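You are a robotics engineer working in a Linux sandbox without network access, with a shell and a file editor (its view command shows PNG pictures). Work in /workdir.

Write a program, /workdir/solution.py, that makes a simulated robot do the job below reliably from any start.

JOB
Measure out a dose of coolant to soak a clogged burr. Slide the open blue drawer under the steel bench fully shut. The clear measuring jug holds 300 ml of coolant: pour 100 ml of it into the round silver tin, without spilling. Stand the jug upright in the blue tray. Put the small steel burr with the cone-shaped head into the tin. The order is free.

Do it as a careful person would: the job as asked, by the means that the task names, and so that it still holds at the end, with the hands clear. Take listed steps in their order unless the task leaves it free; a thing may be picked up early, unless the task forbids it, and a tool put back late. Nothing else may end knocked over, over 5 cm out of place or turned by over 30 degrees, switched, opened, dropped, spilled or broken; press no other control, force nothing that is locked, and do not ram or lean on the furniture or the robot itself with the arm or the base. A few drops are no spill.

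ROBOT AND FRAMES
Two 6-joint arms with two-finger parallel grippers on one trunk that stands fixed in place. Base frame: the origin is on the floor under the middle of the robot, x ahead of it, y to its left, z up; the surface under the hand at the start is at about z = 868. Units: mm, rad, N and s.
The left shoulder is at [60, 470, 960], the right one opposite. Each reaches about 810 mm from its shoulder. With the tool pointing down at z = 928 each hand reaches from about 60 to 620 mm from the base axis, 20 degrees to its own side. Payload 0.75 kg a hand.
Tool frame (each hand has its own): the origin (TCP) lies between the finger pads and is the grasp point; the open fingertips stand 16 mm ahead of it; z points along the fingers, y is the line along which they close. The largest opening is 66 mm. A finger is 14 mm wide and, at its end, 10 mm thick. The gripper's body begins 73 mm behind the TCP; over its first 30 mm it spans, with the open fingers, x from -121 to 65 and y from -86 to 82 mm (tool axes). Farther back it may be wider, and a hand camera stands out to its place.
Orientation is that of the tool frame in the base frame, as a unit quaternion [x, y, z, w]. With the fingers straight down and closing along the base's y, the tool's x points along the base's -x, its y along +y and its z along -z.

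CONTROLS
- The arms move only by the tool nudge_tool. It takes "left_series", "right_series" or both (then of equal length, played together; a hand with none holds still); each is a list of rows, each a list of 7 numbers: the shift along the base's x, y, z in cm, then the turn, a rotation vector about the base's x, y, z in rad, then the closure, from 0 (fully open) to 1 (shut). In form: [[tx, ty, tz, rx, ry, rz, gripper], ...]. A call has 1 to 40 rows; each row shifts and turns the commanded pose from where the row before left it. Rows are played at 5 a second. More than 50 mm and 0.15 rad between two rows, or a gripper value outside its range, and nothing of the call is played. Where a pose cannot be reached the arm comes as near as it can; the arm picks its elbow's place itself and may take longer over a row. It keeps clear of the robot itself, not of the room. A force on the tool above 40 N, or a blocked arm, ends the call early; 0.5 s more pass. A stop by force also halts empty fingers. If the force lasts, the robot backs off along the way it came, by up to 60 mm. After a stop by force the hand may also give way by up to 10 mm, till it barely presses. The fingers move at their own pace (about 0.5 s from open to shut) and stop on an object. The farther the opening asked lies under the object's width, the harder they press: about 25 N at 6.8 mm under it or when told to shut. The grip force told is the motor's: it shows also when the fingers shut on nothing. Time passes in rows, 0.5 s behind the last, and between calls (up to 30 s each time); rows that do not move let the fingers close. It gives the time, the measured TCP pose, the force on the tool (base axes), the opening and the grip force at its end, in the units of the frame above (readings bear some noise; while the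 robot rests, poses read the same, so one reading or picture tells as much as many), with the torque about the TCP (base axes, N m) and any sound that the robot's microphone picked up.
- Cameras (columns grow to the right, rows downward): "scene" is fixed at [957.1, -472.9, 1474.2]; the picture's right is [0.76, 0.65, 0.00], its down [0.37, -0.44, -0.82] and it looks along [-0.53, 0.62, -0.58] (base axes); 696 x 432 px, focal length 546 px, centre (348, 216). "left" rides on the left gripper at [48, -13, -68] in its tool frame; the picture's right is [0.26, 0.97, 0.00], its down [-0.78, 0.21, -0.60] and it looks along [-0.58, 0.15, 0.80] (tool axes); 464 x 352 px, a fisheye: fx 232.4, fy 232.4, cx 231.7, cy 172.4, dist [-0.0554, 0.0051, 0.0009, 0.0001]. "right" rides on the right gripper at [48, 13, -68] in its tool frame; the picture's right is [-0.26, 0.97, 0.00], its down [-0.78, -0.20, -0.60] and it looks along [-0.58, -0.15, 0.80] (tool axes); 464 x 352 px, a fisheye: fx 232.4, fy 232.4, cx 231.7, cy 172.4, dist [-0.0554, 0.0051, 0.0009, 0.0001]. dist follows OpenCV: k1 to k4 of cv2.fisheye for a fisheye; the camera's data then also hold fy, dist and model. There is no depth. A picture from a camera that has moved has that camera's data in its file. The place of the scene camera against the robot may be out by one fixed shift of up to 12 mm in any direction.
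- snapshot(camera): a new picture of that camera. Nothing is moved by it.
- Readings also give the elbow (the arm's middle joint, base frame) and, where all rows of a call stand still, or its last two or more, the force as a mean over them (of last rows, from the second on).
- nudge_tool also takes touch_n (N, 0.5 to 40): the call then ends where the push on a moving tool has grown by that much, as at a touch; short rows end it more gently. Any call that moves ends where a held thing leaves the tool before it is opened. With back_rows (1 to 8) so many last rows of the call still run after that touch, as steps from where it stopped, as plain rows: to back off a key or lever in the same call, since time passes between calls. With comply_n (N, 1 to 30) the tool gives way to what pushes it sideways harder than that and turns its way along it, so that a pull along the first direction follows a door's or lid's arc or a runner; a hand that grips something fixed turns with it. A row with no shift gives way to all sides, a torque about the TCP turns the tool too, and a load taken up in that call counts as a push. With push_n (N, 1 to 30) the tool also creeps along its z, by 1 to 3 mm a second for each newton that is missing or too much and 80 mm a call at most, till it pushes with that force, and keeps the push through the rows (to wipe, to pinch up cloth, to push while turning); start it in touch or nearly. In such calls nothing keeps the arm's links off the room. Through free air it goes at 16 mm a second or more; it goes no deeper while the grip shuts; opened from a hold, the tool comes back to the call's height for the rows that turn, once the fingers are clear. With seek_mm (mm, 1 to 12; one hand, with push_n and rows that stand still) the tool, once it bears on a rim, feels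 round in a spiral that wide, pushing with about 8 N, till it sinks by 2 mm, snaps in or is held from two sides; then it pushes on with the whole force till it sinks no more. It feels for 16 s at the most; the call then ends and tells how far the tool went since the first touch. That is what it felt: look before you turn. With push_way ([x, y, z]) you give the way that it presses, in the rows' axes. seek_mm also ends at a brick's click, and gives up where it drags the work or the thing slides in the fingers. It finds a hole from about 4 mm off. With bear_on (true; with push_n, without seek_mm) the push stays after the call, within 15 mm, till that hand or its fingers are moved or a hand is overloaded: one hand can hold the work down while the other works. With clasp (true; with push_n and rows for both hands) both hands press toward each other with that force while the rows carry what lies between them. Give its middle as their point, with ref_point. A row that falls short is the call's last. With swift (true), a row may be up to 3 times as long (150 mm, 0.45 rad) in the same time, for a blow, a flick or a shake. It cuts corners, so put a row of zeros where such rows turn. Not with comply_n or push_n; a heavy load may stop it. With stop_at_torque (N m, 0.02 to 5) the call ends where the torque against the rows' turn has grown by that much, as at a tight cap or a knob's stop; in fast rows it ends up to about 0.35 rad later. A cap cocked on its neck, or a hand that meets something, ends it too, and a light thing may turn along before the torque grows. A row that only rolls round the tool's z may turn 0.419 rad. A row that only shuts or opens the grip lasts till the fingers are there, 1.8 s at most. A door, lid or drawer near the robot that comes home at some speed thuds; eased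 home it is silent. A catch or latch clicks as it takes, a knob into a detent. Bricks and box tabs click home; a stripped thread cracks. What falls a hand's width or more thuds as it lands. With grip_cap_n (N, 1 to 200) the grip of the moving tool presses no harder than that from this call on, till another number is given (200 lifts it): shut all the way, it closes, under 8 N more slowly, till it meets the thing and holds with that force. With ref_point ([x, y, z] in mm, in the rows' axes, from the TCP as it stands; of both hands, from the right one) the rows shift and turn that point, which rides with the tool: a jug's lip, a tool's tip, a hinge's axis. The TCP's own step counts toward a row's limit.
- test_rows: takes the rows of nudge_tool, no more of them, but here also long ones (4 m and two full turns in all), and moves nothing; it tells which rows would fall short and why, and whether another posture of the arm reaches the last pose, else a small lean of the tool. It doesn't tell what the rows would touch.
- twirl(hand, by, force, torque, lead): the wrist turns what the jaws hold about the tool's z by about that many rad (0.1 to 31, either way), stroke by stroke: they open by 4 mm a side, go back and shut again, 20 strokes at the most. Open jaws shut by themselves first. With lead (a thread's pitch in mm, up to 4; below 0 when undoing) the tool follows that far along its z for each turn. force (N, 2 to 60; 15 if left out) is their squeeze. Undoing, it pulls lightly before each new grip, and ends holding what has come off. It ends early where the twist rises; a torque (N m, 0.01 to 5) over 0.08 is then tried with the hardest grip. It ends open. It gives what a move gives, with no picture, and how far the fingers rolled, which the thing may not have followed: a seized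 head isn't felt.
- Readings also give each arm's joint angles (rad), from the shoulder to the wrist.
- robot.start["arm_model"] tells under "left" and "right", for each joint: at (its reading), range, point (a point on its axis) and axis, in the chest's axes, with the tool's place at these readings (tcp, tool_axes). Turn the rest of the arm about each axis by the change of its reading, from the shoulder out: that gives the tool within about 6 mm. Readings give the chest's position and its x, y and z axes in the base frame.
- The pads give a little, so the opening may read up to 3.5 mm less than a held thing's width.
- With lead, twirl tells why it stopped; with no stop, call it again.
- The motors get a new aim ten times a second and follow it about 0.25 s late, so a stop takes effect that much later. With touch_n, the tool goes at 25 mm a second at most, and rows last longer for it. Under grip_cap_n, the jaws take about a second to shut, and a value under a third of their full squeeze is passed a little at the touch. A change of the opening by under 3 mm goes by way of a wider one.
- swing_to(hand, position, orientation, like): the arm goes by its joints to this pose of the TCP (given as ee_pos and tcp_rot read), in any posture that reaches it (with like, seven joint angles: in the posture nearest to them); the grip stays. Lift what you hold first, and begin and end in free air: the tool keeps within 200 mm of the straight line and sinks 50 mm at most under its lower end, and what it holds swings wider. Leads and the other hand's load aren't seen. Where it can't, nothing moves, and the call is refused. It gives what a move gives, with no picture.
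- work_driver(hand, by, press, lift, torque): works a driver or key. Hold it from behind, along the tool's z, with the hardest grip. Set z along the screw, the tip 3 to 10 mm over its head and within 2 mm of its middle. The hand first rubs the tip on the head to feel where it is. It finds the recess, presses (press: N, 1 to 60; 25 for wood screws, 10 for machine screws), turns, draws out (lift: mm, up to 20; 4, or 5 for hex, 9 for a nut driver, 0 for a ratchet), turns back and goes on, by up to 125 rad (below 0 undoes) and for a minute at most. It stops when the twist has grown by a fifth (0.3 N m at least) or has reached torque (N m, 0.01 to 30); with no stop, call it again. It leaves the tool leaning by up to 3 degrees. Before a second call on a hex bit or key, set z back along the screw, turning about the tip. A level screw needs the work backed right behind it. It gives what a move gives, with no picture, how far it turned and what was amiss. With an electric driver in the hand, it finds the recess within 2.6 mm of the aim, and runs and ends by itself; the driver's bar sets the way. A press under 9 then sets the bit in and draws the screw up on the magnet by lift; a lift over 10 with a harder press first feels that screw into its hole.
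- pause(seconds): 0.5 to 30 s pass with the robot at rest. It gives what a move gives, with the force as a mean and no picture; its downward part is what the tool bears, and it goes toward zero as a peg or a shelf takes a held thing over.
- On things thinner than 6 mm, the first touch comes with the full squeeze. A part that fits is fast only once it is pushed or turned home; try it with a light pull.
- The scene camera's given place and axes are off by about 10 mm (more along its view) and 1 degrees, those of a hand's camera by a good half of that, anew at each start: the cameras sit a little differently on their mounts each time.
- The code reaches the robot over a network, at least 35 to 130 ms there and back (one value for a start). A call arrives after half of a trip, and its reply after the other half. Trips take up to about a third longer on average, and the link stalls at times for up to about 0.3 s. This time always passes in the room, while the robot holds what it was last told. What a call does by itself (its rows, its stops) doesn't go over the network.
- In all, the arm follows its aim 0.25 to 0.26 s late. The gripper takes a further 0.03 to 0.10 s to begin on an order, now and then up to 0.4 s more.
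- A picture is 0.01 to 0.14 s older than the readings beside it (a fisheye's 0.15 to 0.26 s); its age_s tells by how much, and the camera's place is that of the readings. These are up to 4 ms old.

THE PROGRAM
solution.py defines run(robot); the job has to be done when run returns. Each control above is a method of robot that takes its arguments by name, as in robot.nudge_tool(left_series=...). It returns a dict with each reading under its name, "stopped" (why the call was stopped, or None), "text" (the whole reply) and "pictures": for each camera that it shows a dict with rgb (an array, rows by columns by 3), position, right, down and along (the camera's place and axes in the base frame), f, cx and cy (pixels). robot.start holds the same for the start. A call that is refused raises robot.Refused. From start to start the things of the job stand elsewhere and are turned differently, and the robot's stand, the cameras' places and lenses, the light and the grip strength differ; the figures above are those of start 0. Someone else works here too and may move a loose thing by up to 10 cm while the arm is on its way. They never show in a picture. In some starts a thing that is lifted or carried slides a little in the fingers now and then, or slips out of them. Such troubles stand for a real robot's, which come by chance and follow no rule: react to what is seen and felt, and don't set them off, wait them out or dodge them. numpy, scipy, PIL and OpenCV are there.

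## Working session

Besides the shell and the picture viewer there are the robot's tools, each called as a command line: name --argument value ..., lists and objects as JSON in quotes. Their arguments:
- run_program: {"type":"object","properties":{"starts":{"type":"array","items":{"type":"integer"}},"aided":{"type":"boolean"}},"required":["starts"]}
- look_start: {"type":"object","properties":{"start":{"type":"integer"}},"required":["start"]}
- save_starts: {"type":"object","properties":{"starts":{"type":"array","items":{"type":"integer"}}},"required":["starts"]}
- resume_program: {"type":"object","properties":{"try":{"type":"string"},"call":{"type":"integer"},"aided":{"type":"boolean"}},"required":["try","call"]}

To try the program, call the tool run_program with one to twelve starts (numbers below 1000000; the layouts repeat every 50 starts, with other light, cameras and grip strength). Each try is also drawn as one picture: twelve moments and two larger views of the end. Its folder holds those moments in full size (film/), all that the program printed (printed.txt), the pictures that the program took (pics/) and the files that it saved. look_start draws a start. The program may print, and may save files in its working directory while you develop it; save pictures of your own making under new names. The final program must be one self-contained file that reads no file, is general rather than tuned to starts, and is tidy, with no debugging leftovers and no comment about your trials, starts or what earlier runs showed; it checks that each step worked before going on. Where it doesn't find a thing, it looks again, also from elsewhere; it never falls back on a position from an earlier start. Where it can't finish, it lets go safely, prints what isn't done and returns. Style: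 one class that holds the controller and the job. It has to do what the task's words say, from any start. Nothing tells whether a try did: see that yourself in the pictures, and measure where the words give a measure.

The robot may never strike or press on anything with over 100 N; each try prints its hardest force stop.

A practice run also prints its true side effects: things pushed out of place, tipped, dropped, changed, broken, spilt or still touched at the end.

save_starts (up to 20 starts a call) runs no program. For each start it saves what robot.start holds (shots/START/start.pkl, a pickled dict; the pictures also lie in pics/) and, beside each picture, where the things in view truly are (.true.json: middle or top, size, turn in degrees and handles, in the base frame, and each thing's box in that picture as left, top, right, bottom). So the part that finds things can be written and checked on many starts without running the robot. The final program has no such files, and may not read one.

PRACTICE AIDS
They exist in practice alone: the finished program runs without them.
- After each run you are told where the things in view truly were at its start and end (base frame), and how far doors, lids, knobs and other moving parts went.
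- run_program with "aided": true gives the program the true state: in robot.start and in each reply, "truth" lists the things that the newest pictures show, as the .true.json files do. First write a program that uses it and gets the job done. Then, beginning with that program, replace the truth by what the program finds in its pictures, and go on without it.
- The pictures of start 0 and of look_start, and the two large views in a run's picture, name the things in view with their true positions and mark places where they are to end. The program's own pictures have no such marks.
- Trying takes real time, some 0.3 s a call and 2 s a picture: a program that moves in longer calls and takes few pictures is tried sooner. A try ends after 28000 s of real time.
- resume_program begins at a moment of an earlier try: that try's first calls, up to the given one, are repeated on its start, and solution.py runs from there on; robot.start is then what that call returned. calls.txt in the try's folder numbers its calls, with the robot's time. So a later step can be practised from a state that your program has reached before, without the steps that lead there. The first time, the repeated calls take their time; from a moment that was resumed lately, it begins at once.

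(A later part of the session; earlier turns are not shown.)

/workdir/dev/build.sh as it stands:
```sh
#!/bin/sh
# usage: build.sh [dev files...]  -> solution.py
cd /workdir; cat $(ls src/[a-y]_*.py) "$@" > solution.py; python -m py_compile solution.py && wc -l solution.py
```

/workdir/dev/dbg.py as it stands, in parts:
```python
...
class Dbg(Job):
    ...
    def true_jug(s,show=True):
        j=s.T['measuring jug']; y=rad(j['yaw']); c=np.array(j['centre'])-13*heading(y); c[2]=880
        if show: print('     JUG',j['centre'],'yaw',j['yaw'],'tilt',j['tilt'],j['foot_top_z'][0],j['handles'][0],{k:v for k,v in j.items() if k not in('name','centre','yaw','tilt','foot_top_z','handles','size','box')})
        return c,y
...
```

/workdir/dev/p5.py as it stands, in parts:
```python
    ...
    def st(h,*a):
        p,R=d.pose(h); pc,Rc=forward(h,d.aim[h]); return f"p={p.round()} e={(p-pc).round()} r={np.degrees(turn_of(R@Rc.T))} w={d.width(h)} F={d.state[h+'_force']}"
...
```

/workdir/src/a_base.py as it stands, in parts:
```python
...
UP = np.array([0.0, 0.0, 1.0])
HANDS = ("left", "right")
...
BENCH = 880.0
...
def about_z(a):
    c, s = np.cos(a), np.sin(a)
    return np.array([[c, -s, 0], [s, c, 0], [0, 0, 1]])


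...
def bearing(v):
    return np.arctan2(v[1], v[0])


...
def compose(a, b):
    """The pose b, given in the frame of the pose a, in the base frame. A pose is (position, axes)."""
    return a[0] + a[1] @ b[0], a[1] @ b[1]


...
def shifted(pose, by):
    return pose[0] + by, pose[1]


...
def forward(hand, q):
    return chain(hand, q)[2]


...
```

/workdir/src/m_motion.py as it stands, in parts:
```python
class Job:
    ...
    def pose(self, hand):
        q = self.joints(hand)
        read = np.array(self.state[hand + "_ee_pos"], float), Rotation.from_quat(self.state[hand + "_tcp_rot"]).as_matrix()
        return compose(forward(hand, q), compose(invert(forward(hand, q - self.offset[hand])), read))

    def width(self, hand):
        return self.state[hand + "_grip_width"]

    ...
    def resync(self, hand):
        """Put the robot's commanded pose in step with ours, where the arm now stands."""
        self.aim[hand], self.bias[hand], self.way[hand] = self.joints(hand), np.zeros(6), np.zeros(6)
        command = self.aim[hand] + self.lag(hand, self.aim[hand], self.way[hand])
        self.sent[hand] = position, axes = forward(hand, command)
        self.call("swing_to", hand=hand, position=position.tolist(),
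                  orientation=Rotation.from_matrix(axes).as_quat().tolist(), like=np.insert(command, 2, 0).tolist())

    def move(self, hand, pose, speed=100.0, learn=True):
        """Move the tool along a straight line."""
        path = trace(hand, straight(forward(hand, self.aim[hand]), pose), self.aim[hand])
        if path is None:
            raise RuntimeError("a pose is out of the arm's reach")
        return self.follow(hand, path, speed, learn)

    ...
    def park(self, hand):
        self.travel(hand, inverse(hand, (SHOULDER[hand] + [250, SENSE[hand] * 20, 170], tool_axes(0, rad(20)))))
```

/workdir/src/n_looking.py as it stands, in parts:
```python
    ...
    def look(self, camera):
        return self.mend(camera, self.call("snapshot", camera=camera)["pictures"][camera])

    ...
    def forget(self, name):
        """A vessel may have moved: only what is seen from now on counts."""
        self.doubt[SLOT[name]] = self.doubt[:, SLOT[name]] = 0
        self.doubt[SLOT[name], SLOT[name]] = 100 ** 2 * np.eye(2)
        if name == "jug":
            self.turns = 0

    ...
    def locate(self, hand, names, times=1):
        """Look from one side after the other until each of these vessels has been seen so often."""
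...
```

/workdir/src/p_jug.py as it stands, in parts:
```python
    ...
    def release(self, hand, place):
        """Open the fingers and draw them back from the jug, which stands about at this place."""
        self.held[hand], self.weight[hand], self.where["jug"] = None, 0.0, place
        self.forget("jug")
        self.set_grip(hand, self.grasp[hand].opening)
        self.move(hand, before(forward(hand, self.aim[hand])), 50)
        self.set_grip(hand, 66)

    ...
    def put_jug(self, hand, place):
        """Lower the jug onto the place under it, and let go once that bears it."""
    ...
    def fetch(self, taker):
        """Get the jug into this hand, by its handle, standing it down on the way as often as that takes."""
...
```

View /tmp/a.png

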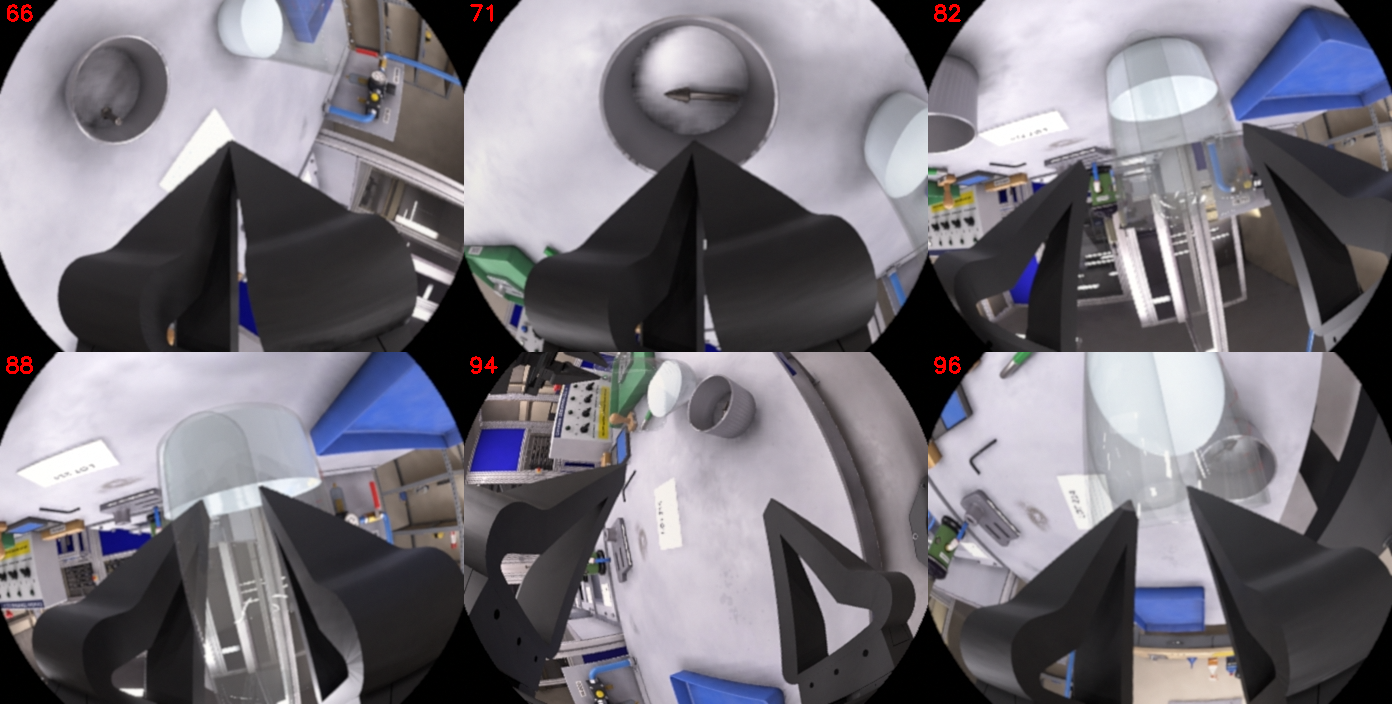

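```bash
cd /workdir; grep -v -E "spot|< move|set_grip" runs/019_start1/trace.txt | cut -c1-260 | sed -n 12,200p
```

```text
 25  50.2 < see_drawer [[296. 160. 835.]] -> [296. 165. 835.] 
 25  50.2 > push_drawer [[296. 165. 835.],6]
 41  84.4 < push_drawer  -> True 
 43  88.2 < see_drawer [[346. 165. 835.]] -> None 
 43  88.2 < shut_drawer  -> None 
 43  88.2 > put_burr []
 46  93.6 < burr_in [view,[ 474. -346.  880.],220] -> ([ 458. -350.  880.] yaw180 tilt0.0) 
 48  96.3 < burr_in [view,[ 458. -350.  880.],120] -> ([ 458. -352.  880.] yaw180 tilt0.0) 
 48  96.3 > take_burr [([ 458. -352.  880.] yaw180 tilt0.0)]
 50  98.2 < burr_in [view,[ 458. -352.  880.],30] -> ([ 458. -352.  880.] yaw180 tilt0.0) 
 63 114.2 < take_burr  -> [10.5 -0.  12. ] 
 63 114.2 > drop_burr [[10.5 -0.  12. ]]
 71 125.5 < drop_burr  -> None 
 74 129.1 < burr_lies_in_tin [] -> True 
 74 129.1 < put_burr  -> None 
 74 129.1 > pour_dose []
 77 132.1 locate jug [-3.9 -1.4  0. ] 0 tin [-4.7 -7.   0. ] tray [ 1. -3.] 1 off [-0.2  0.3 -0.   0.5  0.8 -3.2] [-0.6 -0.3  0.5  0.6  1.3  2. ]
 77 132.1 < locate [right,[jug,tin]] -> None None
 77 132.1 < best_grip [right] -> [right,grip[(1, 35)]] 
 78 137.0 > take_jug [right,grip[(1, 35)]]
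 82 143.5 < reach [right,[ 0.5  0.6  0.9 -0.1  0.9  0.2],60] -> None p=[ 638. -155. 1055.] e=[ 1. -1. -2.] r=[ 0.5  0.3 -0.2] w=36.1 F=[-20.3, -12.8, -7.3] q3=51
 85 146.5 < reach [right,[ 0.5  0.6  0.9 -0.1  0.8  0.2],60] -> None p=[ 646. -150. 1034.] e=[-0. -1.  7.] r=[ 0.6 -0.7 -0. ] w=36.1 F=[2.1, 1.8, 5.8] q3=52
 87 149.0 < reach [right,[ 0.5  0.7  0.9 -0.1  0.8  0.2],30] -> None p=[ 652. -144. 1004.] e=[ 0.  1. -0.] r=[-0.2 -0.5 -0.2] w=36.1 F=[1.9, 0.8, 5.9] q3=53
 89 153.0 < reach [right,[ 0.5  0.6  0.9 -0.1  0.9  0.2],40] -> None p=[ 637. -151. 1068.] e=[2. 4. 7.] r=[ 1.7 -0.5  0.4] w=12.1 F=[7.7, 4.6, -10.7] q3=51
 89 153.0 < see_hold [right] -> False tool-in-jug d=[0. 0. 0.] r=[0. 0. 0.] est centre [ 613. -106. 1016.] ([ 600. -103.  944.] yaw-2 tilt1.8) w=12.1 TRUE jug [625.0, -112.0, 1012.0] yaw -5.0 tilt 9 foot 924.0
 89 153.0 < take_jug  -> None tool-in-jug d=[0. 0. 0.] r=[0. 0. 0.] est centre [ 613. -106. 1016.] ([ 600. -103.  944.] yaw-2 tilt1.8) w=12.1 TRUE jug [625.0, -112.0, 1012.0] yaw -5.0 tilt 9 foot 924.0
 89 153.0 > stand_for [right]
 91 162.4 < see_hold [right] -> False tool-in-jug d=[0. 0. 0.] r=[0. 0. 0.] est centre [ 435. -121. 1020.] ([ 430. -110.  948.] yaw-60 tilt1.3) w=11.5 TRUE jug [434.0, -130.0, 1016.0] yaw -65.0 tilt 9 foot 928.0
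 91 162.4 > put_jug [right,([ 424. -110.  880.] yaw-60 tilt0.0)]
 98 172.0 < release [right,([ 424. -110.  880.] yaw-60 tilt0.0)] -> None p=[ 357. -137. 1084.] e=[-3. -3. -2.] r=[-0.3  0.9 -0.6] w=66.1 F=[-3.5, -7.4, -2.3]
 98 172.0 < put_jug  -> None TRUE jug [425.0, -138.0, 952.0] yaw -69.0 tilt 0 foot 880.0
 98 172.0 < stand_for  -> None 
101 177.8 locate jug [-6.7 -4.2  0. ] 1 tin [-5.3 -6.4  0. ] tray [ 1. -3.] 1 off [-0.2  0.3  0.   0.6  0.8 -3.3] [-0.6 -0.3  0.5  0.6  1.3  2.2]
101 177.8 < locate [right,[jug,tin]] -> None None
101 177.8 < best_grip [right] -> [right,grip[(0, 0)]] 
102 179.7 > take_jug [right,grip[(0, 0)]]
107 187.8 < reach [right,[ 0.3  0.4  1.5  0.9  1.4 -1.9],60] -> None p=[ 447. -208.  973.] e=[-1.  1.  1.] r=[ 0.1  0.2 -0.2] w=66.1 F=[2.1, -0.2, 6.1] q3=86
108 190.2 < reach [right,[ 0.3  0.5  1.6  0.9  1.3 -1.9],30] -> None p=[ 437. -181.  947.] e=[ 1. -0.  0.] r=[-0.1  0.3 -0.2] w=66.1 F=[1.9, -2.5, 5.6] q3=89
110 194.1 < reach [right,[ 0.3  0.4  1.5  0.9  1.4 -1.8],40] -> None p=[ 425. -180. 1011.] e=[-1.  4.  6.] r=[1.5 0.  0.4] w=21.7 F=[2.2, 1.3, -13.7] q3=86
111 194.1 < see_hold [right] -> False tool-in-jug d=[0. 0. 0.] r=[0. 0. 0.] est centre [ 404. -129. 1019.] ([ 399. -115.  947.] yaw-68 tilt1.5) w=21.7 TRUE jug [409.0, -127.0, 1019.0] yaw -68.0 tilt 1 foot 944.0
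111 194.1 < take_jug  -> None tool-in-jug d=[0. 0. 0.] r=[0. 0. 0.] est centre [ 404. -129. 1019.] ([ 399. -115.  947.] yaw-68 tilt1.5) w=21.7 TRUE jug [409.0, -127.0, 1019.0] yaw -68.0 tilt 1 foot 944.0
117 210.1 < gauge [([ 413. -263.  879.] yaw0 tilt0.4)] -> 0.00 tool-in-jug d=[0. 0. 0.] r=[0. 0. 0.] est centre [ 446. -391. 1032.] ([ 457. -426.  968.] yaw-76 tilt40.2) w=21.7 TRUE jug [452.0, -389.0, 1033.0] yaw -76.0 tilt 40 foot 920.0
118 210.1 < see_hold [right] -> False tool-in-jug d=[0. 0. 0.] r=[0. 0. 0.] est centre [ 446. -391. 1032.] ([ 457. -426.  968.] yaw-76 tilt40.2) w=21.7 TRUE jug [452.0, -389.0, 1033.0] yaw -76.0 tilt 40 foot 920.0
118 210.1 > instalments [1.84,0.00,([ 413. -263.  879.] yaw0 tilt0.4)]
124 221.8 < gauge [([ 413. -263.  879.] yaw0 tilt0.4)] -> 0.00 tool-in-jug d=[0. 0. 0.] r=[0. 0. 0.] est centre [ 446. -383. 1014.] ([ 459. -428.  958.] yaw-75 tilt50.3) w=21.6 TRUE jug [453.0, -380.0, 1015.0] yaw -75.0 tilt 50 foot 902.0
125 221.8 < see_hold [right] -> False tool-in-jug d=[0. 0. 0.] r=[0. 0. 0.] est centre [ 446. -383. 1014.] ([ 459. -428.  958.] yaw-75 tilt50.3) w=21.6 TRUE jug [453.0, -380.0, 1015.0] yaw -75.0 tilt 50 foot 902.0
131 232.1 < gauge [([ 413. -263.  879.] yaw0 tilt0.4)] -> 0.00 tool-in-jug d=[0. 0. 0.] r=[0. 0. 0.] est centre [ 446. -381. 1012.] ([ 459. -428.  957.] yaw-74 tilt52.4) w=21.9 TRUE jug [454.0, -381.0, 1008.0] yaw -76.0 tilt 56 foot 895.0
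132 232.1 < see_hold [right] -> True tool-in-jug d=[ 1.4 -0.6  2.8] r=[ 0.2  2.9 -0.3] est centre [ 448. -384. 1007.] ([ 461. -434.  955.] yaw-74 tilt55.3) w=21.9 TRUE jug [454.0, -381.0, 1008.0] yaw -76.0 tilt 56 foot 895.0
133 234.7 < instalments  -> None 
137 236.8 < gauge [([ 416. -262.  882.] yaw0 tilt0.7)] -> 0.00 tool-in-jug d=[ 1.4 -0.6  2.8] r=[ 0.2  2.9 -0.3] est centre [ 446. -391. 1026.] ([ 456. -426.  962.] yaw-75 tilt39.7) w=21.9 TRUE jug [453.0, -389.0, 1026.0] yaw -76.0 tilt 40 foot 914.0
138 236.8 < see_hold [right] -> False tool-in-jug d=[ 1.4 -0.6  2.8] r=[ 0.2  2.9 -0.3] est centre [ 446. -391. 1026.] ([ 456. -426.  962.] yaw-75 tilt39.7) w=21.9 TRUE jug [453.0, -389.0, 1026.0] yaw -76.0 tilt 41 foot 914.0
138 236.8 > instalments [1.84,0.00,([ 416. -262.  882.] yaw0 tilt0.7)]
144 248.7 < gauge [([ 416. -262.  882.] yaw0 tilt0.7)] -> 29.58 tool-in-jug d=[ 1.4 -0.6  2.8] r=[ 0.2  2.9 -0.3] est centre [ 444. -383. 1016.] ([ 457. -429.  960.] yaw-75 tilt50.1) w=21.9 TRUE jug [452.0, -385.0, 1013.0] yaw -77.0 tilt 55 foot 899.0
145 248.7 < see_hold [right] -> True tool-in-jug d=[ 1.6 -0.7  5.1] r=[ 0.2  7.  -0.2] est centre [ 446. -388. 1012.] ([ 459. -437.  959.] yaw-76 tilt54.2) w=21.9 TRUE jug [452.0, -385.0, 1013.0] yaw -78.0 tilt 55 foot 899.0
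146 251.0 < instalments  -> None 
150 253.1 < gauge [([ 416. -264.  878.] yaw0 tilt3.2)] -> 24.68 tool-in-jug d=[ 1.6 -0.7  5.1] r=[ 0.2  7.  -0.2] est centre [ 446. -392. 1025.] ([ 456. -427.  961.] yaw-75 tilt39.8) w=21.9 TRUE jug [453.0, -389.0, 1025.0] yaw -76.0 tilt 41 foot 913.0
151 253.1 < see_hold [right] -> False tool-in-jug d=[ 1.6 -0.7  5.1] r=[ 0.2  7.  -0.2] est centre [ 446. -392. 1025.] ([ 456. -427.  961.] yaw-75 tilt39.8) w=21.9 TRUE jug [453.0, -389.0, 1025.0] yaw -76.0 tilt 41 foot 913.0
151 253.1 > instalments [1.83,0.00,([ 416. -264.  878.] yaw0 tilt3.2)]
157 264.7 < gauge [([ 416. -264.  878.] yaw0 tilt3.2)] -> 19.20 tool-in-jug d=[ 1.6 -0.7  5.1] r=[ 0.2  7.  -0.2] est centre [ 445. -383. 1013.] ([ 457. -429.  957.] yaw-75 tilt50.1) w=21.9 TRUE jug [452.0, -380.0, 1014.0] yaw -77.0 tilt 51 foot 900.0
158 264.7 < see_hold [right] -> False tool-in-jug d=[ 1.6 -0.7  5.1] r=[ 0.2  7.  -0.2] est centre [ 445. -383. 1013.] ([ 457. -429.  957.] yaw-75 tilt50.1) w=21.9 TRUE jug [452.0, -380.0, 1014.0] yaw -77.0 tilt 51 foot 900.0
164 275.1 < gauge [([ 416. -264.  878.] yaw0 tilt3.2)] -> 19.56 tool-in-jug d=[ 1.6 -0.7  5.1] r=[ 0.2  7.  -0.2] est centre [ 445. -380. 1011.] ([ 457. -428.  956.] yaw-75 tilt52.3) w=21.9 TRUE jug [451.0, -377.0, 1011.0] yaw -77.0 tilt 53 foot 898.0
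165 275.1 < see_hold [right] -> False tool-in-jug d=[ 1.6 -0.7  5.1] r=[ 0.2  7.  -0.2] est centre [ 445. -380. 1011.] ([ 457. -428.  956.] yaw-75 tilt52.3) w=21.9 TRUE jug [451.0, -377.0, 1012.0] yaw -77.0 tilt 53 foot 898.0
171 285.5 < gauge [([ 416. -264.  878.] yaw0 tilt3.2)] -> 33.77 tool-in-jug d=[ 1.6 -0.7  5.1] r=[ 0.2  7.  -0.2] est centre [ 444. -378. 1009.] ([ 457. -427.  956.] yaw-75 tilt54.5) w=21.8 TRUE jug [451.0, -374.0, 1009.0] yaw -77.0 tilt 55 foot 896.0
172 285.5 < see_hold [right] -> False tool-in-jug d=[ 1.6 -0.7  5.1] r=[ 0.2  7.  -0.2] est centre [ 444. -378. 1009.] ([ 457. -427.  956.] yaw-75 tilt54.5) w=21.8 TRUE jug [451.0, -374.0, 1009.0] yaw -77.0 tilt 55 foot 896.0
178 295.8 < gauge [([ 416. -264.  878.] yaw0 tilt3.2)] -> 79.94 tool-in-jug d=[ 1.6 -0.7  5.1] r=[ 0.2  7.  -0.2] est centre [ 444. -376. 1008.] ([ 458. -428.  957.] yaw-76 tilt56.8) w=21.8 TRUE jug [451.0, -373.0, 1008.0] yaw -78.0 tilt 58 foot 895.0
179 295.8 < see_hold [right] -> False tool-in-jug d=[ 1.6 -0.7  5.1] r=[ 0.2  7.  -0.2] est centre [ 444. -376. 1008.] ([ 458. -428.  957.] yaw-76 tilt56.8) w=21.8 TRUE jug [451.0, -373.0, 1008.0] yaw -78.0 tilt 58 foot 895.0
187 305.9 < gauge [([ 416. -264.  878.] yaw0 tilt3.2)] -> 92.25 tool-in-jug d=[ 1.6 -0.7  5.1] r=[ 0.2  7.  -0.2] est centre [ 443. -375. 1006.] ([ 457. -427.  956.] yaw-75 tilt57.3) w=21.8 TRUE jug [450.0, -372.0, 1007.0] yaw -77.0 tilt 58 foot 894.0
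188 305.9 < see_hold [right] -> False tool-in-jug d=[ 1.6 -0.7  5.1] r=[ 0.2  7.  -0.2] est centre [ 443. -375. 1006.] ([ 457. -427.  956.] yaw-75 tilt57.3) w=21.8 TRUE jug [450.0, -372.0, 1007.0] yaw -77.0 tilt 58 foot 894.0
196 316.3 < gauge [([ 416. -264.  878.] yaw0 tilt3.2)] -> 105.07 tool-in-jug d=[ 1.6 -0.7  5.1] r=[ 0.2  7.  -0.2] est centre [ 444. -374. 1006.] ([ 457. -427.  956.] yaw-75 tilt57.4) w=21.8 TRUE jug [450.0, -371.0, 1007.0] yaw -77.0 tilt 58 foot 894.0
197 316.3 < see_hold [right] -> False tool-in-jug d=[ 1.6 -0.7  5.1] r=[ 0.2  7.  -0.2] est centre [ 444. -374. 1006.] ([ 457. -427.  956.] yaw-75 tilt57.4) w=21.8 TRUE jug [450.0, -371.0, 1007.0] yaw -77.0 tilt 58 foot 894.0
198 319.7 < instalments  -> None 
198 319.7 < pour_dose  -> None 
198 319.7 > stow_jug []
198 319.7 > stand_for [left]
202 342.4 < see_hold [right] -> True tool-in-jug d=[ 2.6 -0.8  6.2] r=[ 0.2  7.7 -0.1] est centre [ 415.  -47. 1016.] ([428. -50. 944.] yaw169 tilt0.9) w=21.8 TRUE jug [411.0, -40.0, 1015.0] yaw 169.0 tilt 0 foot 942.0
202 342.4 > put_jug [right,([424. -50. 880.] yaw168 tilt0.0)]
216 360.0 < release [right,([424. -50. 880.] yaw168 tilt0.0)] -> None p=[286. -21. 992.] e=[-3. -1. -3.] r=[ 0.3  1.1 -0.5] w=66.0 F=[0.6, 0.7, -7.2]
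216 360.0 < put_jug  -> None TRUE jug [408.0, -40.0, 952.0] yaw 169.0 tilt 0 foot 880.0
216 360.0 < stand_for  -> None 
222 371.1 tray jug [ 3.2 -7.5  0. ] -1 tin [-3.9 -7.9  0. ] tray [ 11. -13.] 1 off [ 0.1  1.  -0.9  0.   0.7 -3. ] [-0.9 -0.2  0.4  0.6  1.3  2.2]
222 371.1 < locate_tray [] -> None None
227 380.3 locate jug [ 1.2 -6.3  0. ] 1 tin [-3.9 -7.5  0. ] tray [ 11. -13.] 1 off [ 0.1  1.2 -1.5  0.1  1.3 -3.1] [-0.9 -0.1  0.3  0.6  1.4  2.3]
227 380.3 < locate [left,[jug,tin]] -> None None
227 380.3 < best_grip [left] -> [left,grip[(0, 0)]] 
228 382.2 > take_jug [left,grip[(0, 0)]]
236 395.1 < reach [left,[ 1.3  0.5  1.4 -0.9  1.   1.6],60] -> None p=[330. -30. 967.] e=[-2. -1. -1.] r=[-0.1  0.1 -0.6] w=66.0 F=[-0.7, -2.3, 4.7] q3=78
237 397.5 < reach [left,[ 1.3  0.6  1.3 -1.   1.   1.5],30] -> None p=[362. -37. 945.] e=[ 0. -2.  2.] r=[-0.2  0.   0.3] w=66.0 F=[-5.8, 15.8, 0.6] q3=75
241 403.1 < reach [left,[ 1.3  0.5  1.3 -0.9  1.1  1.4],40] -> None p=[ 361.  -25. 1006.] e=[ 3. -0.  5.] r=[-0.4 -0.9  0.7] w=21.7 F=[2.7, -5.5, -11.3] q3=73
242 403.1 < see_hold [left] -> True tool-in-jug d=[1.8 0.5 3.3] r=[-0.2 -0.5  0.2] est centre [ 418.  -34. 1011.] ([432. -37. 939.] yaw171 tilt1.6) w=21.7 TRUE jug [418.0, -29.0, 1013.0] yaw 171.0 tilt 0 foot 939.0
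242 403.1 < take_jug  -> None tool-in-jug d=[1.8 0.5 3.3] r=[-0.2 -0.5  0.2] est centre [ 418.  -34. 1011.] ([432. -37. 939.] yaw171 tilt1.6) w=21.7 TRUE jug [418.0, -29.0, 1013.0] yaw 171.0 tilt 0 foot 939.0
245 411.7 < see_hold [left] -> False tool-in-jug d=[1.8 0.5 3.3] r=[-0.2 -0.5  0.2] est centre [ 514.  169. 1054.] ([529. 166. 982.] yaw171 tilt1.5) w=22.0 TRUE jug [495.0, 173.0, 967.0] yaw 171.0 tilt 17 foot 870.0
245 411.7 > put_jug [left,([530. 170. 884.] yaw172 tilt0.0)]
252 422.0 < release [left,([530. 170. 884.] yaw172 tilt0.0)] -> None p=[ 399.  187. 1061.] e=[-2.  2. -5.] r=[0.  0.4 0.4] w=66.0 F=[7.6, -8.4, -1.3]
252 422.0 < put_jug  -> None TRUE jug [523.0, 169.0, 952.0] yaw 171.0 tilt 0 foot 880.0
255 428.3 locate jug [ 4.5 -1.8  4. ] 1 tin [-3.8 -7.7  0. ] tray [ -72. -164.] 9 off [ 0.1  1.3 -1.6  0.1  1.3 -3.1] [-0.9 -0.1  0.3  0.6  1.4  2.3]
255 428.3 < locate [left,[jug]] -> None None
260 433.5 tray jug [ 4.5 -1.8  4. ] 1 tin [-3.8 -7.7  0. ] tray [ 8. -4.] 0 off [ 0.1  1.3 -1.6  0.1  1.3 -3.1] [-0.9 -0.1  0.3  0.6  1.4  2.3]
260 433.5 < locate_tray [] -> None None
260 433.5 < jug_in_tray [left] -> False 
266 439.2 tray jug [ 4.5 -1.8  4. ] 1 tin [-3.8 -7.7  0. ] tray [ 8. -4.] 0 off [ 0.1  1.3 -1.6  0.1  1.3 -3.1] [-0.9 -0.1  0.3  0.6  1.4  2.3]
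266 439.2 < locate_tray [] -> None None
269 444.9 locate jug [ 2.3 -5.4  4. ] 1 tin [-4.1 -6.9  0. ] tray [ 8. -4.] 0 off [ 0.1  1.2 -1.5  0.2  1.4 -3.2] [-0.8 -0.1  0.3  0.6  1.4  2.4]
269 444.9 < locate [left,[jug,tin]] -> None None
269 444.9 < best_grip [left] -> [left,grip[(0, 0)]] 
270 446.7 > take_jug [left,grip[(0, 0)]]
275 455.1 < reach [left,[ 0.9  0.1  1.9 -1.1  0.6  1.5],60] -> None p=[451. 174. 976.] e=[ 2. -3.  1.] r=[-0.2 -0.1 -0.1] w=66.0 F=[-10.1, 7.9, 1.3] q3=111
278 459.1 < reach [left,[ 0.8  0.2  1.9 -1.1  0.5  1.5],30] -> None p=[479. 170. 951.] e=[-1. -2.  2.] r=[-0.2 -0.3 -0.4] w=66.0 F=[-9.5, 7.3, 2.2] q3=108
281 463.8 < reach [left,[ 0.8  0.1  1.8 -0.9  0.6  1.3],40] -> None p=[ 475.  181. 1008.] e=[2. 1. 2.] r=[ 0.1 -0.4 -0.1] w=22.0 F=[1.2, -1.2, -12.6] q3=105
282 463.8 < see_hold [left] -> True tool-in-jug d=[3.5 0.2 7.2] r=[ 0.  -0.5  0.7] est centre [ 533.  172. 1009.] ([547. 170. 937.] yaw171 tilt0.9) w=22.0 TRUE jug [528.0, 175.0, 1010.0] yaw 171.0 tilt 0 foot 937.0
282 463.8 < take_jug  -> None tool-in-jug d=[3.5 0.2 7.2] r=[ 0.  -0.5  0.7] est centre [ 533.  172. 1009.] ([547. 170. 937.] yaw171 tilt0.9) w=22.0 TRUE jug [528.0, 175.0, 1010.0] yaw 171.0 tilt 0 foot 937.0
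286 476.2 < see_hold [left] -> False tool-in-jug d=[3.5 0.2 7.2] r=[ 0.  -0.5  0.7] est centre [ 602.  340. 1041.] ([611. 330. 969.] yaw133 tilt0.6) w=22.1 TRUE jug [590.0, 346.0, 983.0] yaw 133.0 tilt 12 foot 892.0
286 476.2 > put_jug [left,([610. 330. 884.] yaw133 tilt0.0)]
293 488.2 < release [left,([610. 330. 884.] yaw133 tilt0.0)] -> None p=[ 513.  427. 1035.] e=[ -6.  -1. -13.] r=[ 1.5  1.5 -1.6] w=66.0 F=[13.7, 0.5, -0.3]
293 488.2 < put_jug  -> None TRUE jug [603.0, 338.0, 956.0] yaw 133.0 tilt 0 foot 884.0
296 493.6 locate jug [ 1.2 -4.9  4. ] 1 tin [-4.2 -6.8  0. ] tray [-11. -40.] -1 off [ 0.1  1.1 -1.4  0.2  1.4 -3.2] [-0.8 -0.1  0.3  0.6  1.4  2.4]
296 493.6 < locate [left,[jug]] -> None None
301 497.6 tray jug [ 1.2 -4.9  4. ] 1 tin [-4.2 -6.8  0. ] tray [ 9. -9.] -1 off [ 0.1  1.1 -1.4  0.2  1.4 -3.2] [-0.8 -0.1  0.3  0.6  1.4  2.4]
301 497.6 < locate_tray [] -> None None
301 497.6 < jug_in_tray [left] -> True 
301 497.6 < stow_jug  -> None 
301 497.6 > let_go []
305 506.8 < let_go  -> None 
```

View /workdir/runs/019_start1/film.png

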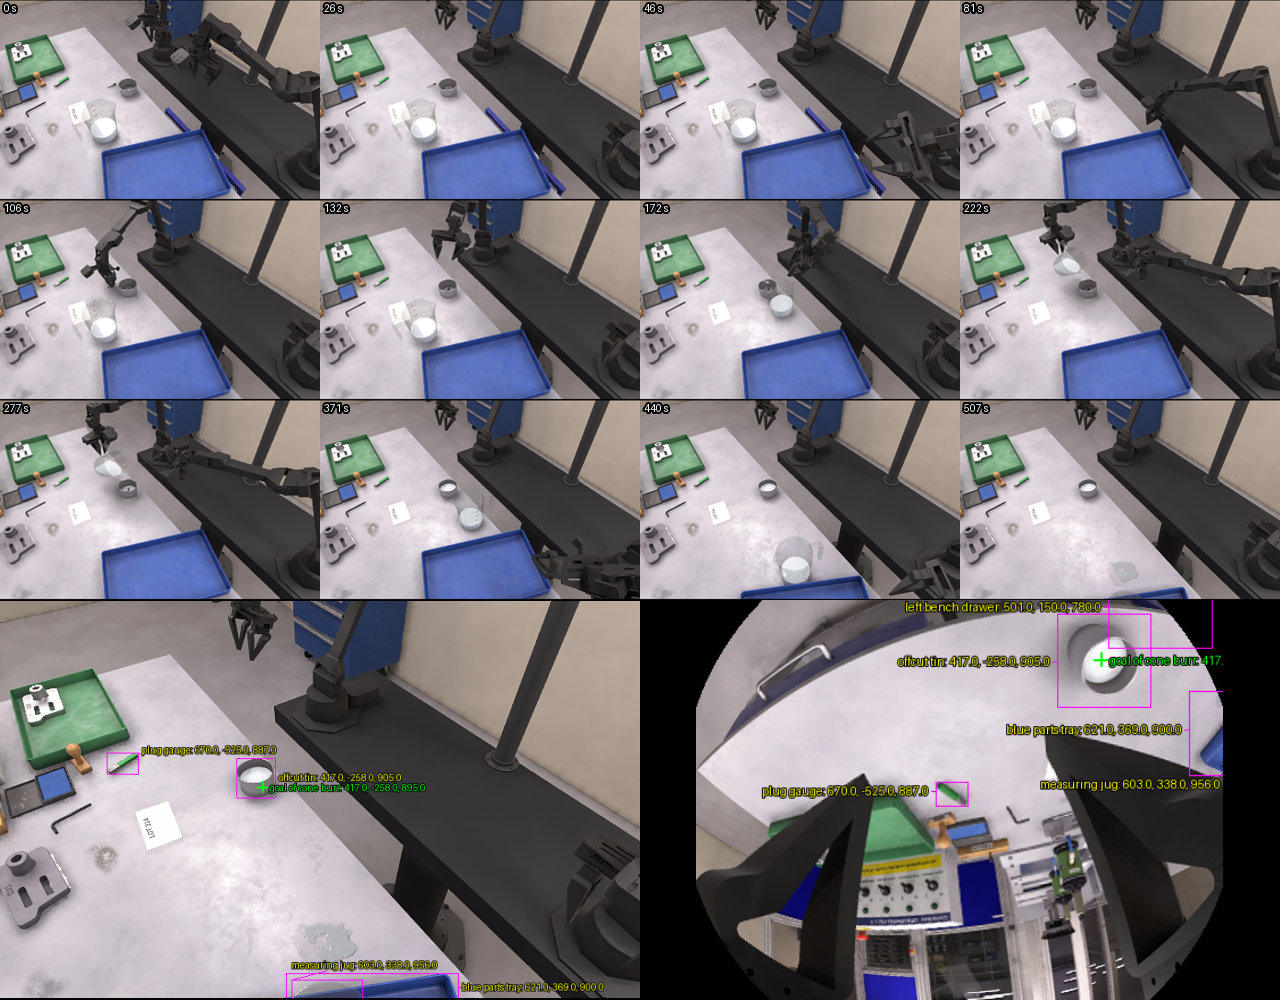

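```bash
cd /workdir; cat dev/x1.py | head -50; grep -E "see_hold|take_jug|put_jug" runs/019_start5/trace.txt | cut -c1-240 | awk 'NR<5 || NR>9'; grep -v -E "spot|< move|set_grip" runs/019_start10/trace.txt | cut -c1-260 | sed -n 20,45p
```

```text
np.set_printoptions(precision=2,suppress=True,linewidth=200)
def run(robot):
    h='right'; st=dict(robot.start); J=lambda:np.delete(st[h+'_joint angles'],2)
    def call(c,**a):
        r=getattr(robot,c)(**a); st.update(r)
        if r['stopped']: print('STOP',r['stopped'][:60])
        return r
    def tau():
        l,p,t=chain(h,J()); F=np.array(st[h+'_force'])
        return (np.cross(l,(p[3]-p)/1000)@F)[:3], (np.cross(l,(t[0]-p)/1000)@F)[:3]
    cmd=J().copy(); cmd[1]-=rad(1.5); cmd[2]-=rad(0.5); sent=[forward(h,cmd)]
    def sync():
        sent[0]=forward(h,cmd)
        call('swing_to',hand=h,position=sent[0][0].tolist(),orientation=Rotation.from_matrix(sent[0][1]).as_quat().tolist(),like=np.insert(cmd,2,0).tolist())
    sync()
    G=[0.5]
    def go(d2,d3,n=2,d5=0):
        rows=[]
        for k in range(n):
            cmd[1]+=rad(d2)/n; cmd[2]+=rad(d3)/n; cmd[4]+=rad(d5)/n; p=forward(h,cmd)
            rows.append([*((p[0]-sent[0][0])/10).tolist(),*turn_of(p[1]@sent[0][1].T).tolist(),G[0]]); sent[0]=p
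        r=call('nudge_tool',**{h+'_series':rows+[[0,0,0,0,0,0,G[0]]]*2})
        print('d %5.1f %5.1f'%(d2,d3),'q',np.degrees(J())[1:3],'lead',np.degrees(cmd-J())[[1,2,4]],'tau',tau()[0],'F',st[h+'_force'],st[h+'_wrist_torque'])
        if r['stopped']: cmd[:]=J(); cmd[1]-=rad(1.3); sync()
    go(0,0)
    for k in range(7): go(-0.5,-0.2,d5=0.3)
    go(-10,-1,12,0)
    for k in range(9): go(0.5,0.2)
    for k in range(9): go(-0.5,-0.2)
    for k in range(5): go(0,0.3)
103 184.3 > take_jug [right,grip[(0, 0)]]
113 200.5 < see_hold [right] -> True tool-in-jug d=[-0.6 -0.1  0.8] r=[-0.1  0.2 -0.1] est centre [ 522.  -54. 1013.] ([534. -50. 941.] yaw-162 tilt0.2) w=21.8 TRUE jug [529.0, -55.0, 1013.0] yaw -162.0 tilt 1 foot 939.0
113 200.5 < take_jug  -> None tool-in-jug d=[-0.6 -0.1  0.8] r=[-0.1  0.2 -0.1] est centre [ 522.  -54. 1013.] ([534. -50. 941.] yaw-162 tilt0.2) w=21.8 TRUE jug [529.0, -55.0, 1013.0] yaw -162.0 tilt 1 foot 939.0
119 219.4 < see_hold [right] -> False tool-in-jug d=[-0.6 -0.1  0.8] r=[-0.1  0.2 -0.1] est centre [ 494. -347. 1020.] ([ 504. -382.  957.] yaw-78 tilt40.0) w=21.8 TRUE jug [503.0, -348.0, 1021.0] yaw -79.0 tilt 40 foot 907.0
165 283.9 < see_hold [right] -> False tool-in-jug d=[-0.6 -0.1  0.8] r=[-0.1  0.2 -0.1] est centre [ 488. -326. 1002.] ([ 505. -378.  952.] yaw-81 tilt58.1) w=21.7 TRUE jug [497.0, -327.0, 1002.0] yaw -81.0 tilt 58 foot 886.0
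170 308.2 < see_hold [right] -> False tool-in-jug d=[-0.6 -0.1  0.8] r=[-0.1  0.2 -0.1] est centre [ 467.  -47. 1013.] ([481. -50. 941.] yaw168 tilt1.3) w=21.7 TRUE jug [474.0, -48.0, 1011.0] yaw 168.0 tilt 0 foot 938.0
170 308.2 > put_jug [right,([476. -50. 880.] yaw168 tilt0.0)]
185 326.4 < put_jug  -> None TRUE jug [470.0, -48.0, 952.0] yaw 168.0 tilt 0 foot 880.0
199 354.7 > take_jug [left,grip[(0, 0)]]
210 370.1 < see_hold [left] -> True tool-in-jug d=[-0.1 -0.5 -0.8] r=[0.  0.1 0.3] est centre [ 473.  -38. 1008.] ([486. -40. 935.] yaw168 tilt0.7) w=22.0 TRUE jug [479.0, -40.0, 1009.0] yaw 168.0 tilt 1 foot 935.0
210 370.1 < take_jug  -> None tool-in-jug d=[-0.1 -0.5 -0.8] r=[0.  0.1 0.3] est centre [ 473.  -38. 1008.] ([486. -40. 935.] yaw168 tilt0.7) w=22.0 TRUE jug [479.0, -40.0, 1009.0] yaw 168.0 tilt 1 foot 935.0
213 379.6 < see_hold [left] -> False tool-in-jug d=[-0.1 -0.5 -0.8] r=[0.  0.1 0.3] est centre [ 594.  269. 1042.] ([608. 269. 970.] yaw-177 tilt0.4) w=22.0 TRUE jug [602.0, 268.0, 1044.0] yaw -177.0 tilt 0 foot 971.0
213 379.6 > put_jug [left,([610. 270. 884.] yaw-177 tilt0.0)]
229 400.5 < put_jug  -> None TRUE jug [607.0, 269.0, 956.0] yaw -177.0 tilt 0 foot 884.0
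 49 100.7 > take_burr [([ 460. -253.  880.] yaw180 tilt0.0)]
 51 109.5 < burr_in [view,[ 460.  -253.5  880. ],30] -> None 
 51 109.5 < take_burr  -> None 
 58 115.5 < burr_lies_in_tin [] -> False 
 60 117.8 < burr_in [view,[ 460.  -253.5  880. ],220] -> ([ 458. -255.  880.] yaw180 tilt0.0) 
 62 120.2 < burr_in [view,[ 458.  -255.5  880. ],120] -> ([ 460. -253.  880.] yaw180 tilt0.0) 
 62 120.2 > take_burr [([ 460. -253.  880.] yaw180 tilt0.0)]
 64 123.0 < burr_in [view,[ 460.  -253.5  880. ],30] -> None 
 64 123.0 < take_burr  -> None 
 71 128.9 < burr_lies_in_tin [] -> False 
 73 131.1 < burr_in [view,[ 460.  -253.5  880. ],220] -> ([ 458. -257.  880.] yaw180 tilt0.0) 
 75 133.7 < burr_in [view,[ 458.  -257.5  880. ],120] -> ([ 460. -251.  880.] yaw180 tilt0.0) 
 75 133.7 > take_burr [([ 460. -251.  880.] yaw180 tilt0.0)]
 77 135.8 < burr_in [view,[ 460.  -251.5  880. ],30] -> ([ 460. -249.  880.] yaw180 tilt0.0) 
 89 150.6 < take_burr  -> [-1.7 -0.   9.8] 
 89 150.6 > drop_burr [[-1.7 -0.   9.8]]
100 164.9 < drop_burr  -> None 
103 167.7 < burr_lies_in_tin [] -> True 
103 167.7 < put_burr  -> None 
103 167.7 > pour_dose []
106 171.1 locate jug [-1.9 -2.   0. ] 0 tin [-2.2 -1.4  0. ] tray [5. 1.] 1 off [ 0.2  0.2 -0.2 -0.4  1.1  1.9] [ 0.4  0.1  0.2 -0.9 -0.2 -1.6]
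106 171.1 < locate [right,[jug,tin]] -> None None
106 171.1 < best_grip [right] -> [right,grip[(2, 17)]] 
107 174.3 > take_jug [right,grip[(2, 17)]]
112 189.9 < reach [right,[ 0.7  0.8  0.6  0.3  0.9 -0.4],60] -> None p=[ 559.   34. 1065.] e=[-1.  1. -7.] r=[-0.6  0.7  0.3] w=36.0 F=[-14.6, -12.3, -4.1] q3=33
113 191.4 < reach [right,[ 0.7  0.8  0.6  0.3  0.8 -0.4],60] -> None p=[ 567.   41. 1049.] e=[-1.  1.  6.] r=[ 0.8 -0.3 -0.3] w=36.0 F=[1.5, 0.2, 6.1] q3=34
```

```bash
cd /workdir; cat > dev/x10.py <<'EOF'
np.set_printoptions(precision=1,suppress=True,linewidth=200)
def run(robot):
    h='left'; st=dict(robot.start)
    def call(c,**a):
        r=getattr(robot,c)(**a); st.update(r)
        if r['stopped']: print('STOP',r['stopped'][:90])
        if 'heard' in r['text']: print([l for l in r['text'].split('\n') if 'heard' in l])
        return r
    def rep(tag):
        r=call('snapshot',camera=h); T={t['name']:t for t in r['truth']}; j=T.get('measuring jug')
        p=np.array(st[h+'_ee_pos'])
        print(tag,'t=%.1f'%st['time'],p,'w',st[h+'_grip_width'],'gf',st[h+'_gripper_force'],'F',st[h+'_force'],'M',st[h+'_wrist_torque'],None if not j else (np.array(j['centre'])-p,j['tilt'],j['foot_top_z'][0]))
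    rep('start')
    call('nudge_tool',left_series=[[0,0,1.0,0,0,0,1]]*6); rep('up')
    for k in range(14):
        s=1 if k<7 else -1
        call('nudge_tool',left_series=[[0.2*s,0.6*s,0,0,0,0,1]]*3); rep('mv%d'%k)
    for k in range(10):
        call('pause',seconds=2); rep('rest')
    for k in range(14):
        s=1 if k<7 else -1
        call('nudge_tool',left_series=[[0.2*s,0.6*s,0,0,0,0,1]]*3); rep('mv%d'%k)
EOF
dev/build.sh dev/x10.py
```

```text
1502 solution.py
```

resume_program --try "019_start1" --call 242 --aided true

```text
start 1: the program ran to its end; ended at 436 s after 79 calls; force stops 2, the hardest at 40 N; side effects: none; picture: runs/020_start1/film.png
truly, at the start (base frame, mm): left bench drawer middle [441.0, 150.0, 780.0], slid to 60.0 (shut 0.0, open 360.0); measuring jug middle [629.0, -96.0, 952.0], turned -2.0 degrees; offcut tin middle [413.0, -264.0, 905.0], turned 173.0 degrees; raw tray top [519.0, 183.0, 884.0], turned 161.0 degrees; cone burr middle [463.0, -350.0, 885.0], turned -90.0 degrees; blue parts tray middle [519.0, 183.0, 900.0], turned 161.0 degrees; hex key middle [390.0, 20.0, 751.0], turned -90.0 degrees
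truly, at the end (base frame, mm): left bench drawer middle [501.0, 150.0, 780.0], slid to -0.0 (shut 0.0, open 360.0); measuring jug middle [596.0, -89.0, 952.0], turned -46.0 degrees; offcut tin middle [418.0, -257.0, 905.0], turned 165.0 degrees; raw tray top [519.0, 183.0, 884.0], turned 161.0 degrees; cone burr middle [418.0, -257.0, 889.0], turned -37.0 degrees; blue parts tray middle [519.0, 183.0, 900.0], turned 161.0 degrees
truly, parts that move: left bench drawer slides from 0 (shut) to 360 (open) mm: 60 at the start, -0 to 60 on the way, -0 at the end; right bench drawer slides from 0 (shut) to 360 (open) mm: 0 at the start, 0 to 0 on the way, 0 at the end
 -168.9, -278.3]), 0, 880.0)
rest t=410.3 [ 466.2   79.7 1229.9] w 0.2 gf 25.9 F [-4.7, 4.6, -4.2] M [-0.08, -0.03, -0.04] (array([ 129.8, -168.7, -277.9]), 0, 880.0)
rest t=413.0 [ 466.3   79.6 1229.6] w 0.2 gf 25.5 F [-4.9, 4.3, -3.3] M [-0.04, -0.02, 0.0] (array([ 129.7, -168.6, -277.6]), 0, 880.0)
rest t=415.6 [ 466.3   79.5 1229.4] w 0.2 gf 25.7 F [-4.3, 4.1, -2.5] M [-0.09, -0.05, -0.05] (array([ 129.7, -168.5, -277.4]), 0, 880.0)
rest t=418.3 [ 466.3   79.3 1229.3] w 0.2 gf 26.3 F [-3.7, 2.6, -1.8] M [-0.09, -0.04, -0.01] (array([ 129.7, -168.3, -277.3]), 0, 880.0)
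mv0 t=419.5 [ 478.1   91.4 1212.4] w 0.2 gf 26.1 F [20.6, -15.6, 16.5] M [0.34, 0.21, -0.05] (array([ 117.9, -180.4, -260.4]), 0, 880.0)
mv1 t=420.8 [ 484.   110.1 1213.3] w 0.2 gf 25.9 F [22.0, -15.1, 17.1] M [0.26, 0.17, -0.01] (array([ 112. , -199.1, -261.3]), 0, 880.0)
mv2 t=422.0 [ 491.4  127.7 1214.8] w 0.2 gf 26.1 F [16.4, -11.9, 9.2] M [-0.09, -0.21, 0.18] (array([ 104.6, -216.7, -262.8]), 0, 880.0)
mv3 t=423.3 [ 498.4  146.  1214.9] w 0.2 gf 25.9 F [23.0, -13.1, 15.7] M [0.02, -0.13, 0.13] (array([  97.6, -235. , -262.9]), 0, 880.0)
mv4 t=424.6 [ 503.7  164.7 1215.6] w 0.2 gf 25.5 F [22.7, -10.5, 14.8] M [0.0, -0.17, 0.19] (array([  92.3, -253.7, -263.6]), 0, 880.0)
mv5 t=425.8 [ 509.5  183.5 1216.1] w 0.2 gf 26.0 F [19.9, -10.0, 12.2] M [-0.08, -0.25, 0.25] (array([  86.5, -272.5, -264.1]), 0, 880.0)
mv6 t=427.2 [ 514.9  201.8 1216. ] w 0.2 gf 26.2 F [10.8, -5.2, 4.4] M [-0.07, -0.24, 0.22] (array([  81.1, -290.8, -264. ]), 0, 880.0)
mv7 t=428.5 [ 506.7  187.  1220.2] w 0.2 gf 25.2 F [-6.6, 3.5, -8.5] M [0.1, 0.22, -0.23] (array([  89.3, -276. , -268.2]), 0, 880.0)
mv8 t=429.7 [ 500.   170.1 1220.8] w 0.2 gf 25.5 F [2.6, -1.2, -0.3] M [0.1, 0.3, -0.23] (array([  96. , -259.1, -268.8]), 0, 880.0)
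mv9 t=431.0 [ 490.5  153.5 1227.7] w 0.2 gf 25.8 F [-12.8, 7.2, -12.3] M [0.17, 0.29, -0.24] (array([ 105.5, -242.5, -275.7]), 0, 880.0)
mv10 t=432.3 [ 484.7  134.4 1231.4] w 0.2 gf 25.9 F [-17.5, 10.0, -17.4] M [-0.25, -0.17, 0.0] (array([ 111.3, -223.4, -279.4]), 0, 880.0)
mv11 t=433.5 [ 477.   117.4 1229.7] w 0.2 gf 26.1 F [-15.6, 12.4, -13.5] M [0.18, 0.27, -0.23] (array([ 119. , -206.4, -277.7]), 0, 880.0)
mv12 t=435.0 [ 472.3   99.4 1230.7] w 0.2 gf 26.2 F [-18.0, 12.1, -16.8] M [-0.28, -0.17, 0.04] (array([ 123.7, -188.4, -278.7]), 0, 880.0)
mv13 t=436.2 [ 465.5   80.7 1230.9] w 0.2 gf 25.6 F [-13.2, 11.5, -13.2] M [-0.26, -0.15, -0.02] (array([ 130.5, -169.7, -278.9]), 0, 880.0)
```

```bash
cd /workdir; cat > dev/x11.py <<'EOF'
def experiment(d):
    h='right'; out=open('trace.txt','w')
    def say(*a): print('%3d %5.1f'%(d.ncall,d.state['time']),*a,file=out,flush=True)
    d.where['tin']=(np.array(d.T['offcut tin']['centre'])-25*UP,np.eye(3)); c,y=d.true_jug(False); d.where['jug']=(c,about_z(y))
    for k in HANDS: d.resync(k)
    d.forget('jug'); d.forget('tin')
    d.park('left'); d.locate(h,('jug','tin'),2)
    def rel(tag):
        d.look(h); j=d.T['measuring jug']; p,R=d.pose(h); e=compose((p,R),d.grasp[h].held); e=compose(e,(np.array([13,0,72.5]),np.eye(3)))
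        m=(np.array(j['centre'])-e[0])@e[1]
        say(tag,'rel',m.round(),'tilt',j['tilt'],'foot',j['foot_top_z'][0],'w',d.width(h),'gf',d.state[h+'_gripper_force'],'Fz',d.state[h+'_force'][2],'M',d.state[h+'_wrist_torque']); return m
    for cycle in range(4):
        d.fetch(h); m0=rel('lifted'); base=forward(h,d.aim[h]); big=False
        seq=[(0,0)]*0+[(-8*k,14*k) for k in (1,2,3,4,5,4,3,2,1,0)]*2
        for i,(x,y) in enumerate(seq):
            d.move(h,shifted(base,[x,y,0]),50); m=rel('mv')
            if np.linalg.norm(m-m0)>40 or d.width(h)<10: big=True; break
            if i==9 and cycle%2==0:
                for k in range(4): d.call('pause',seconds=3); rel('rest')
        if big:
            for k in range(4): d.call('pause',seconds=0.5); rel('after')
        p,R=compose(d.pose(h),d.held[h]); place=(np.array([*p[:2],BENCH]),about_z(bearing(R[:,0])))
        if big: d.release(h,place)
        else: d.put_jug(h,place)
EOF
dev/build.sh dev/dbg.py dev/x11.py
```

```text
1542 solution.py
```

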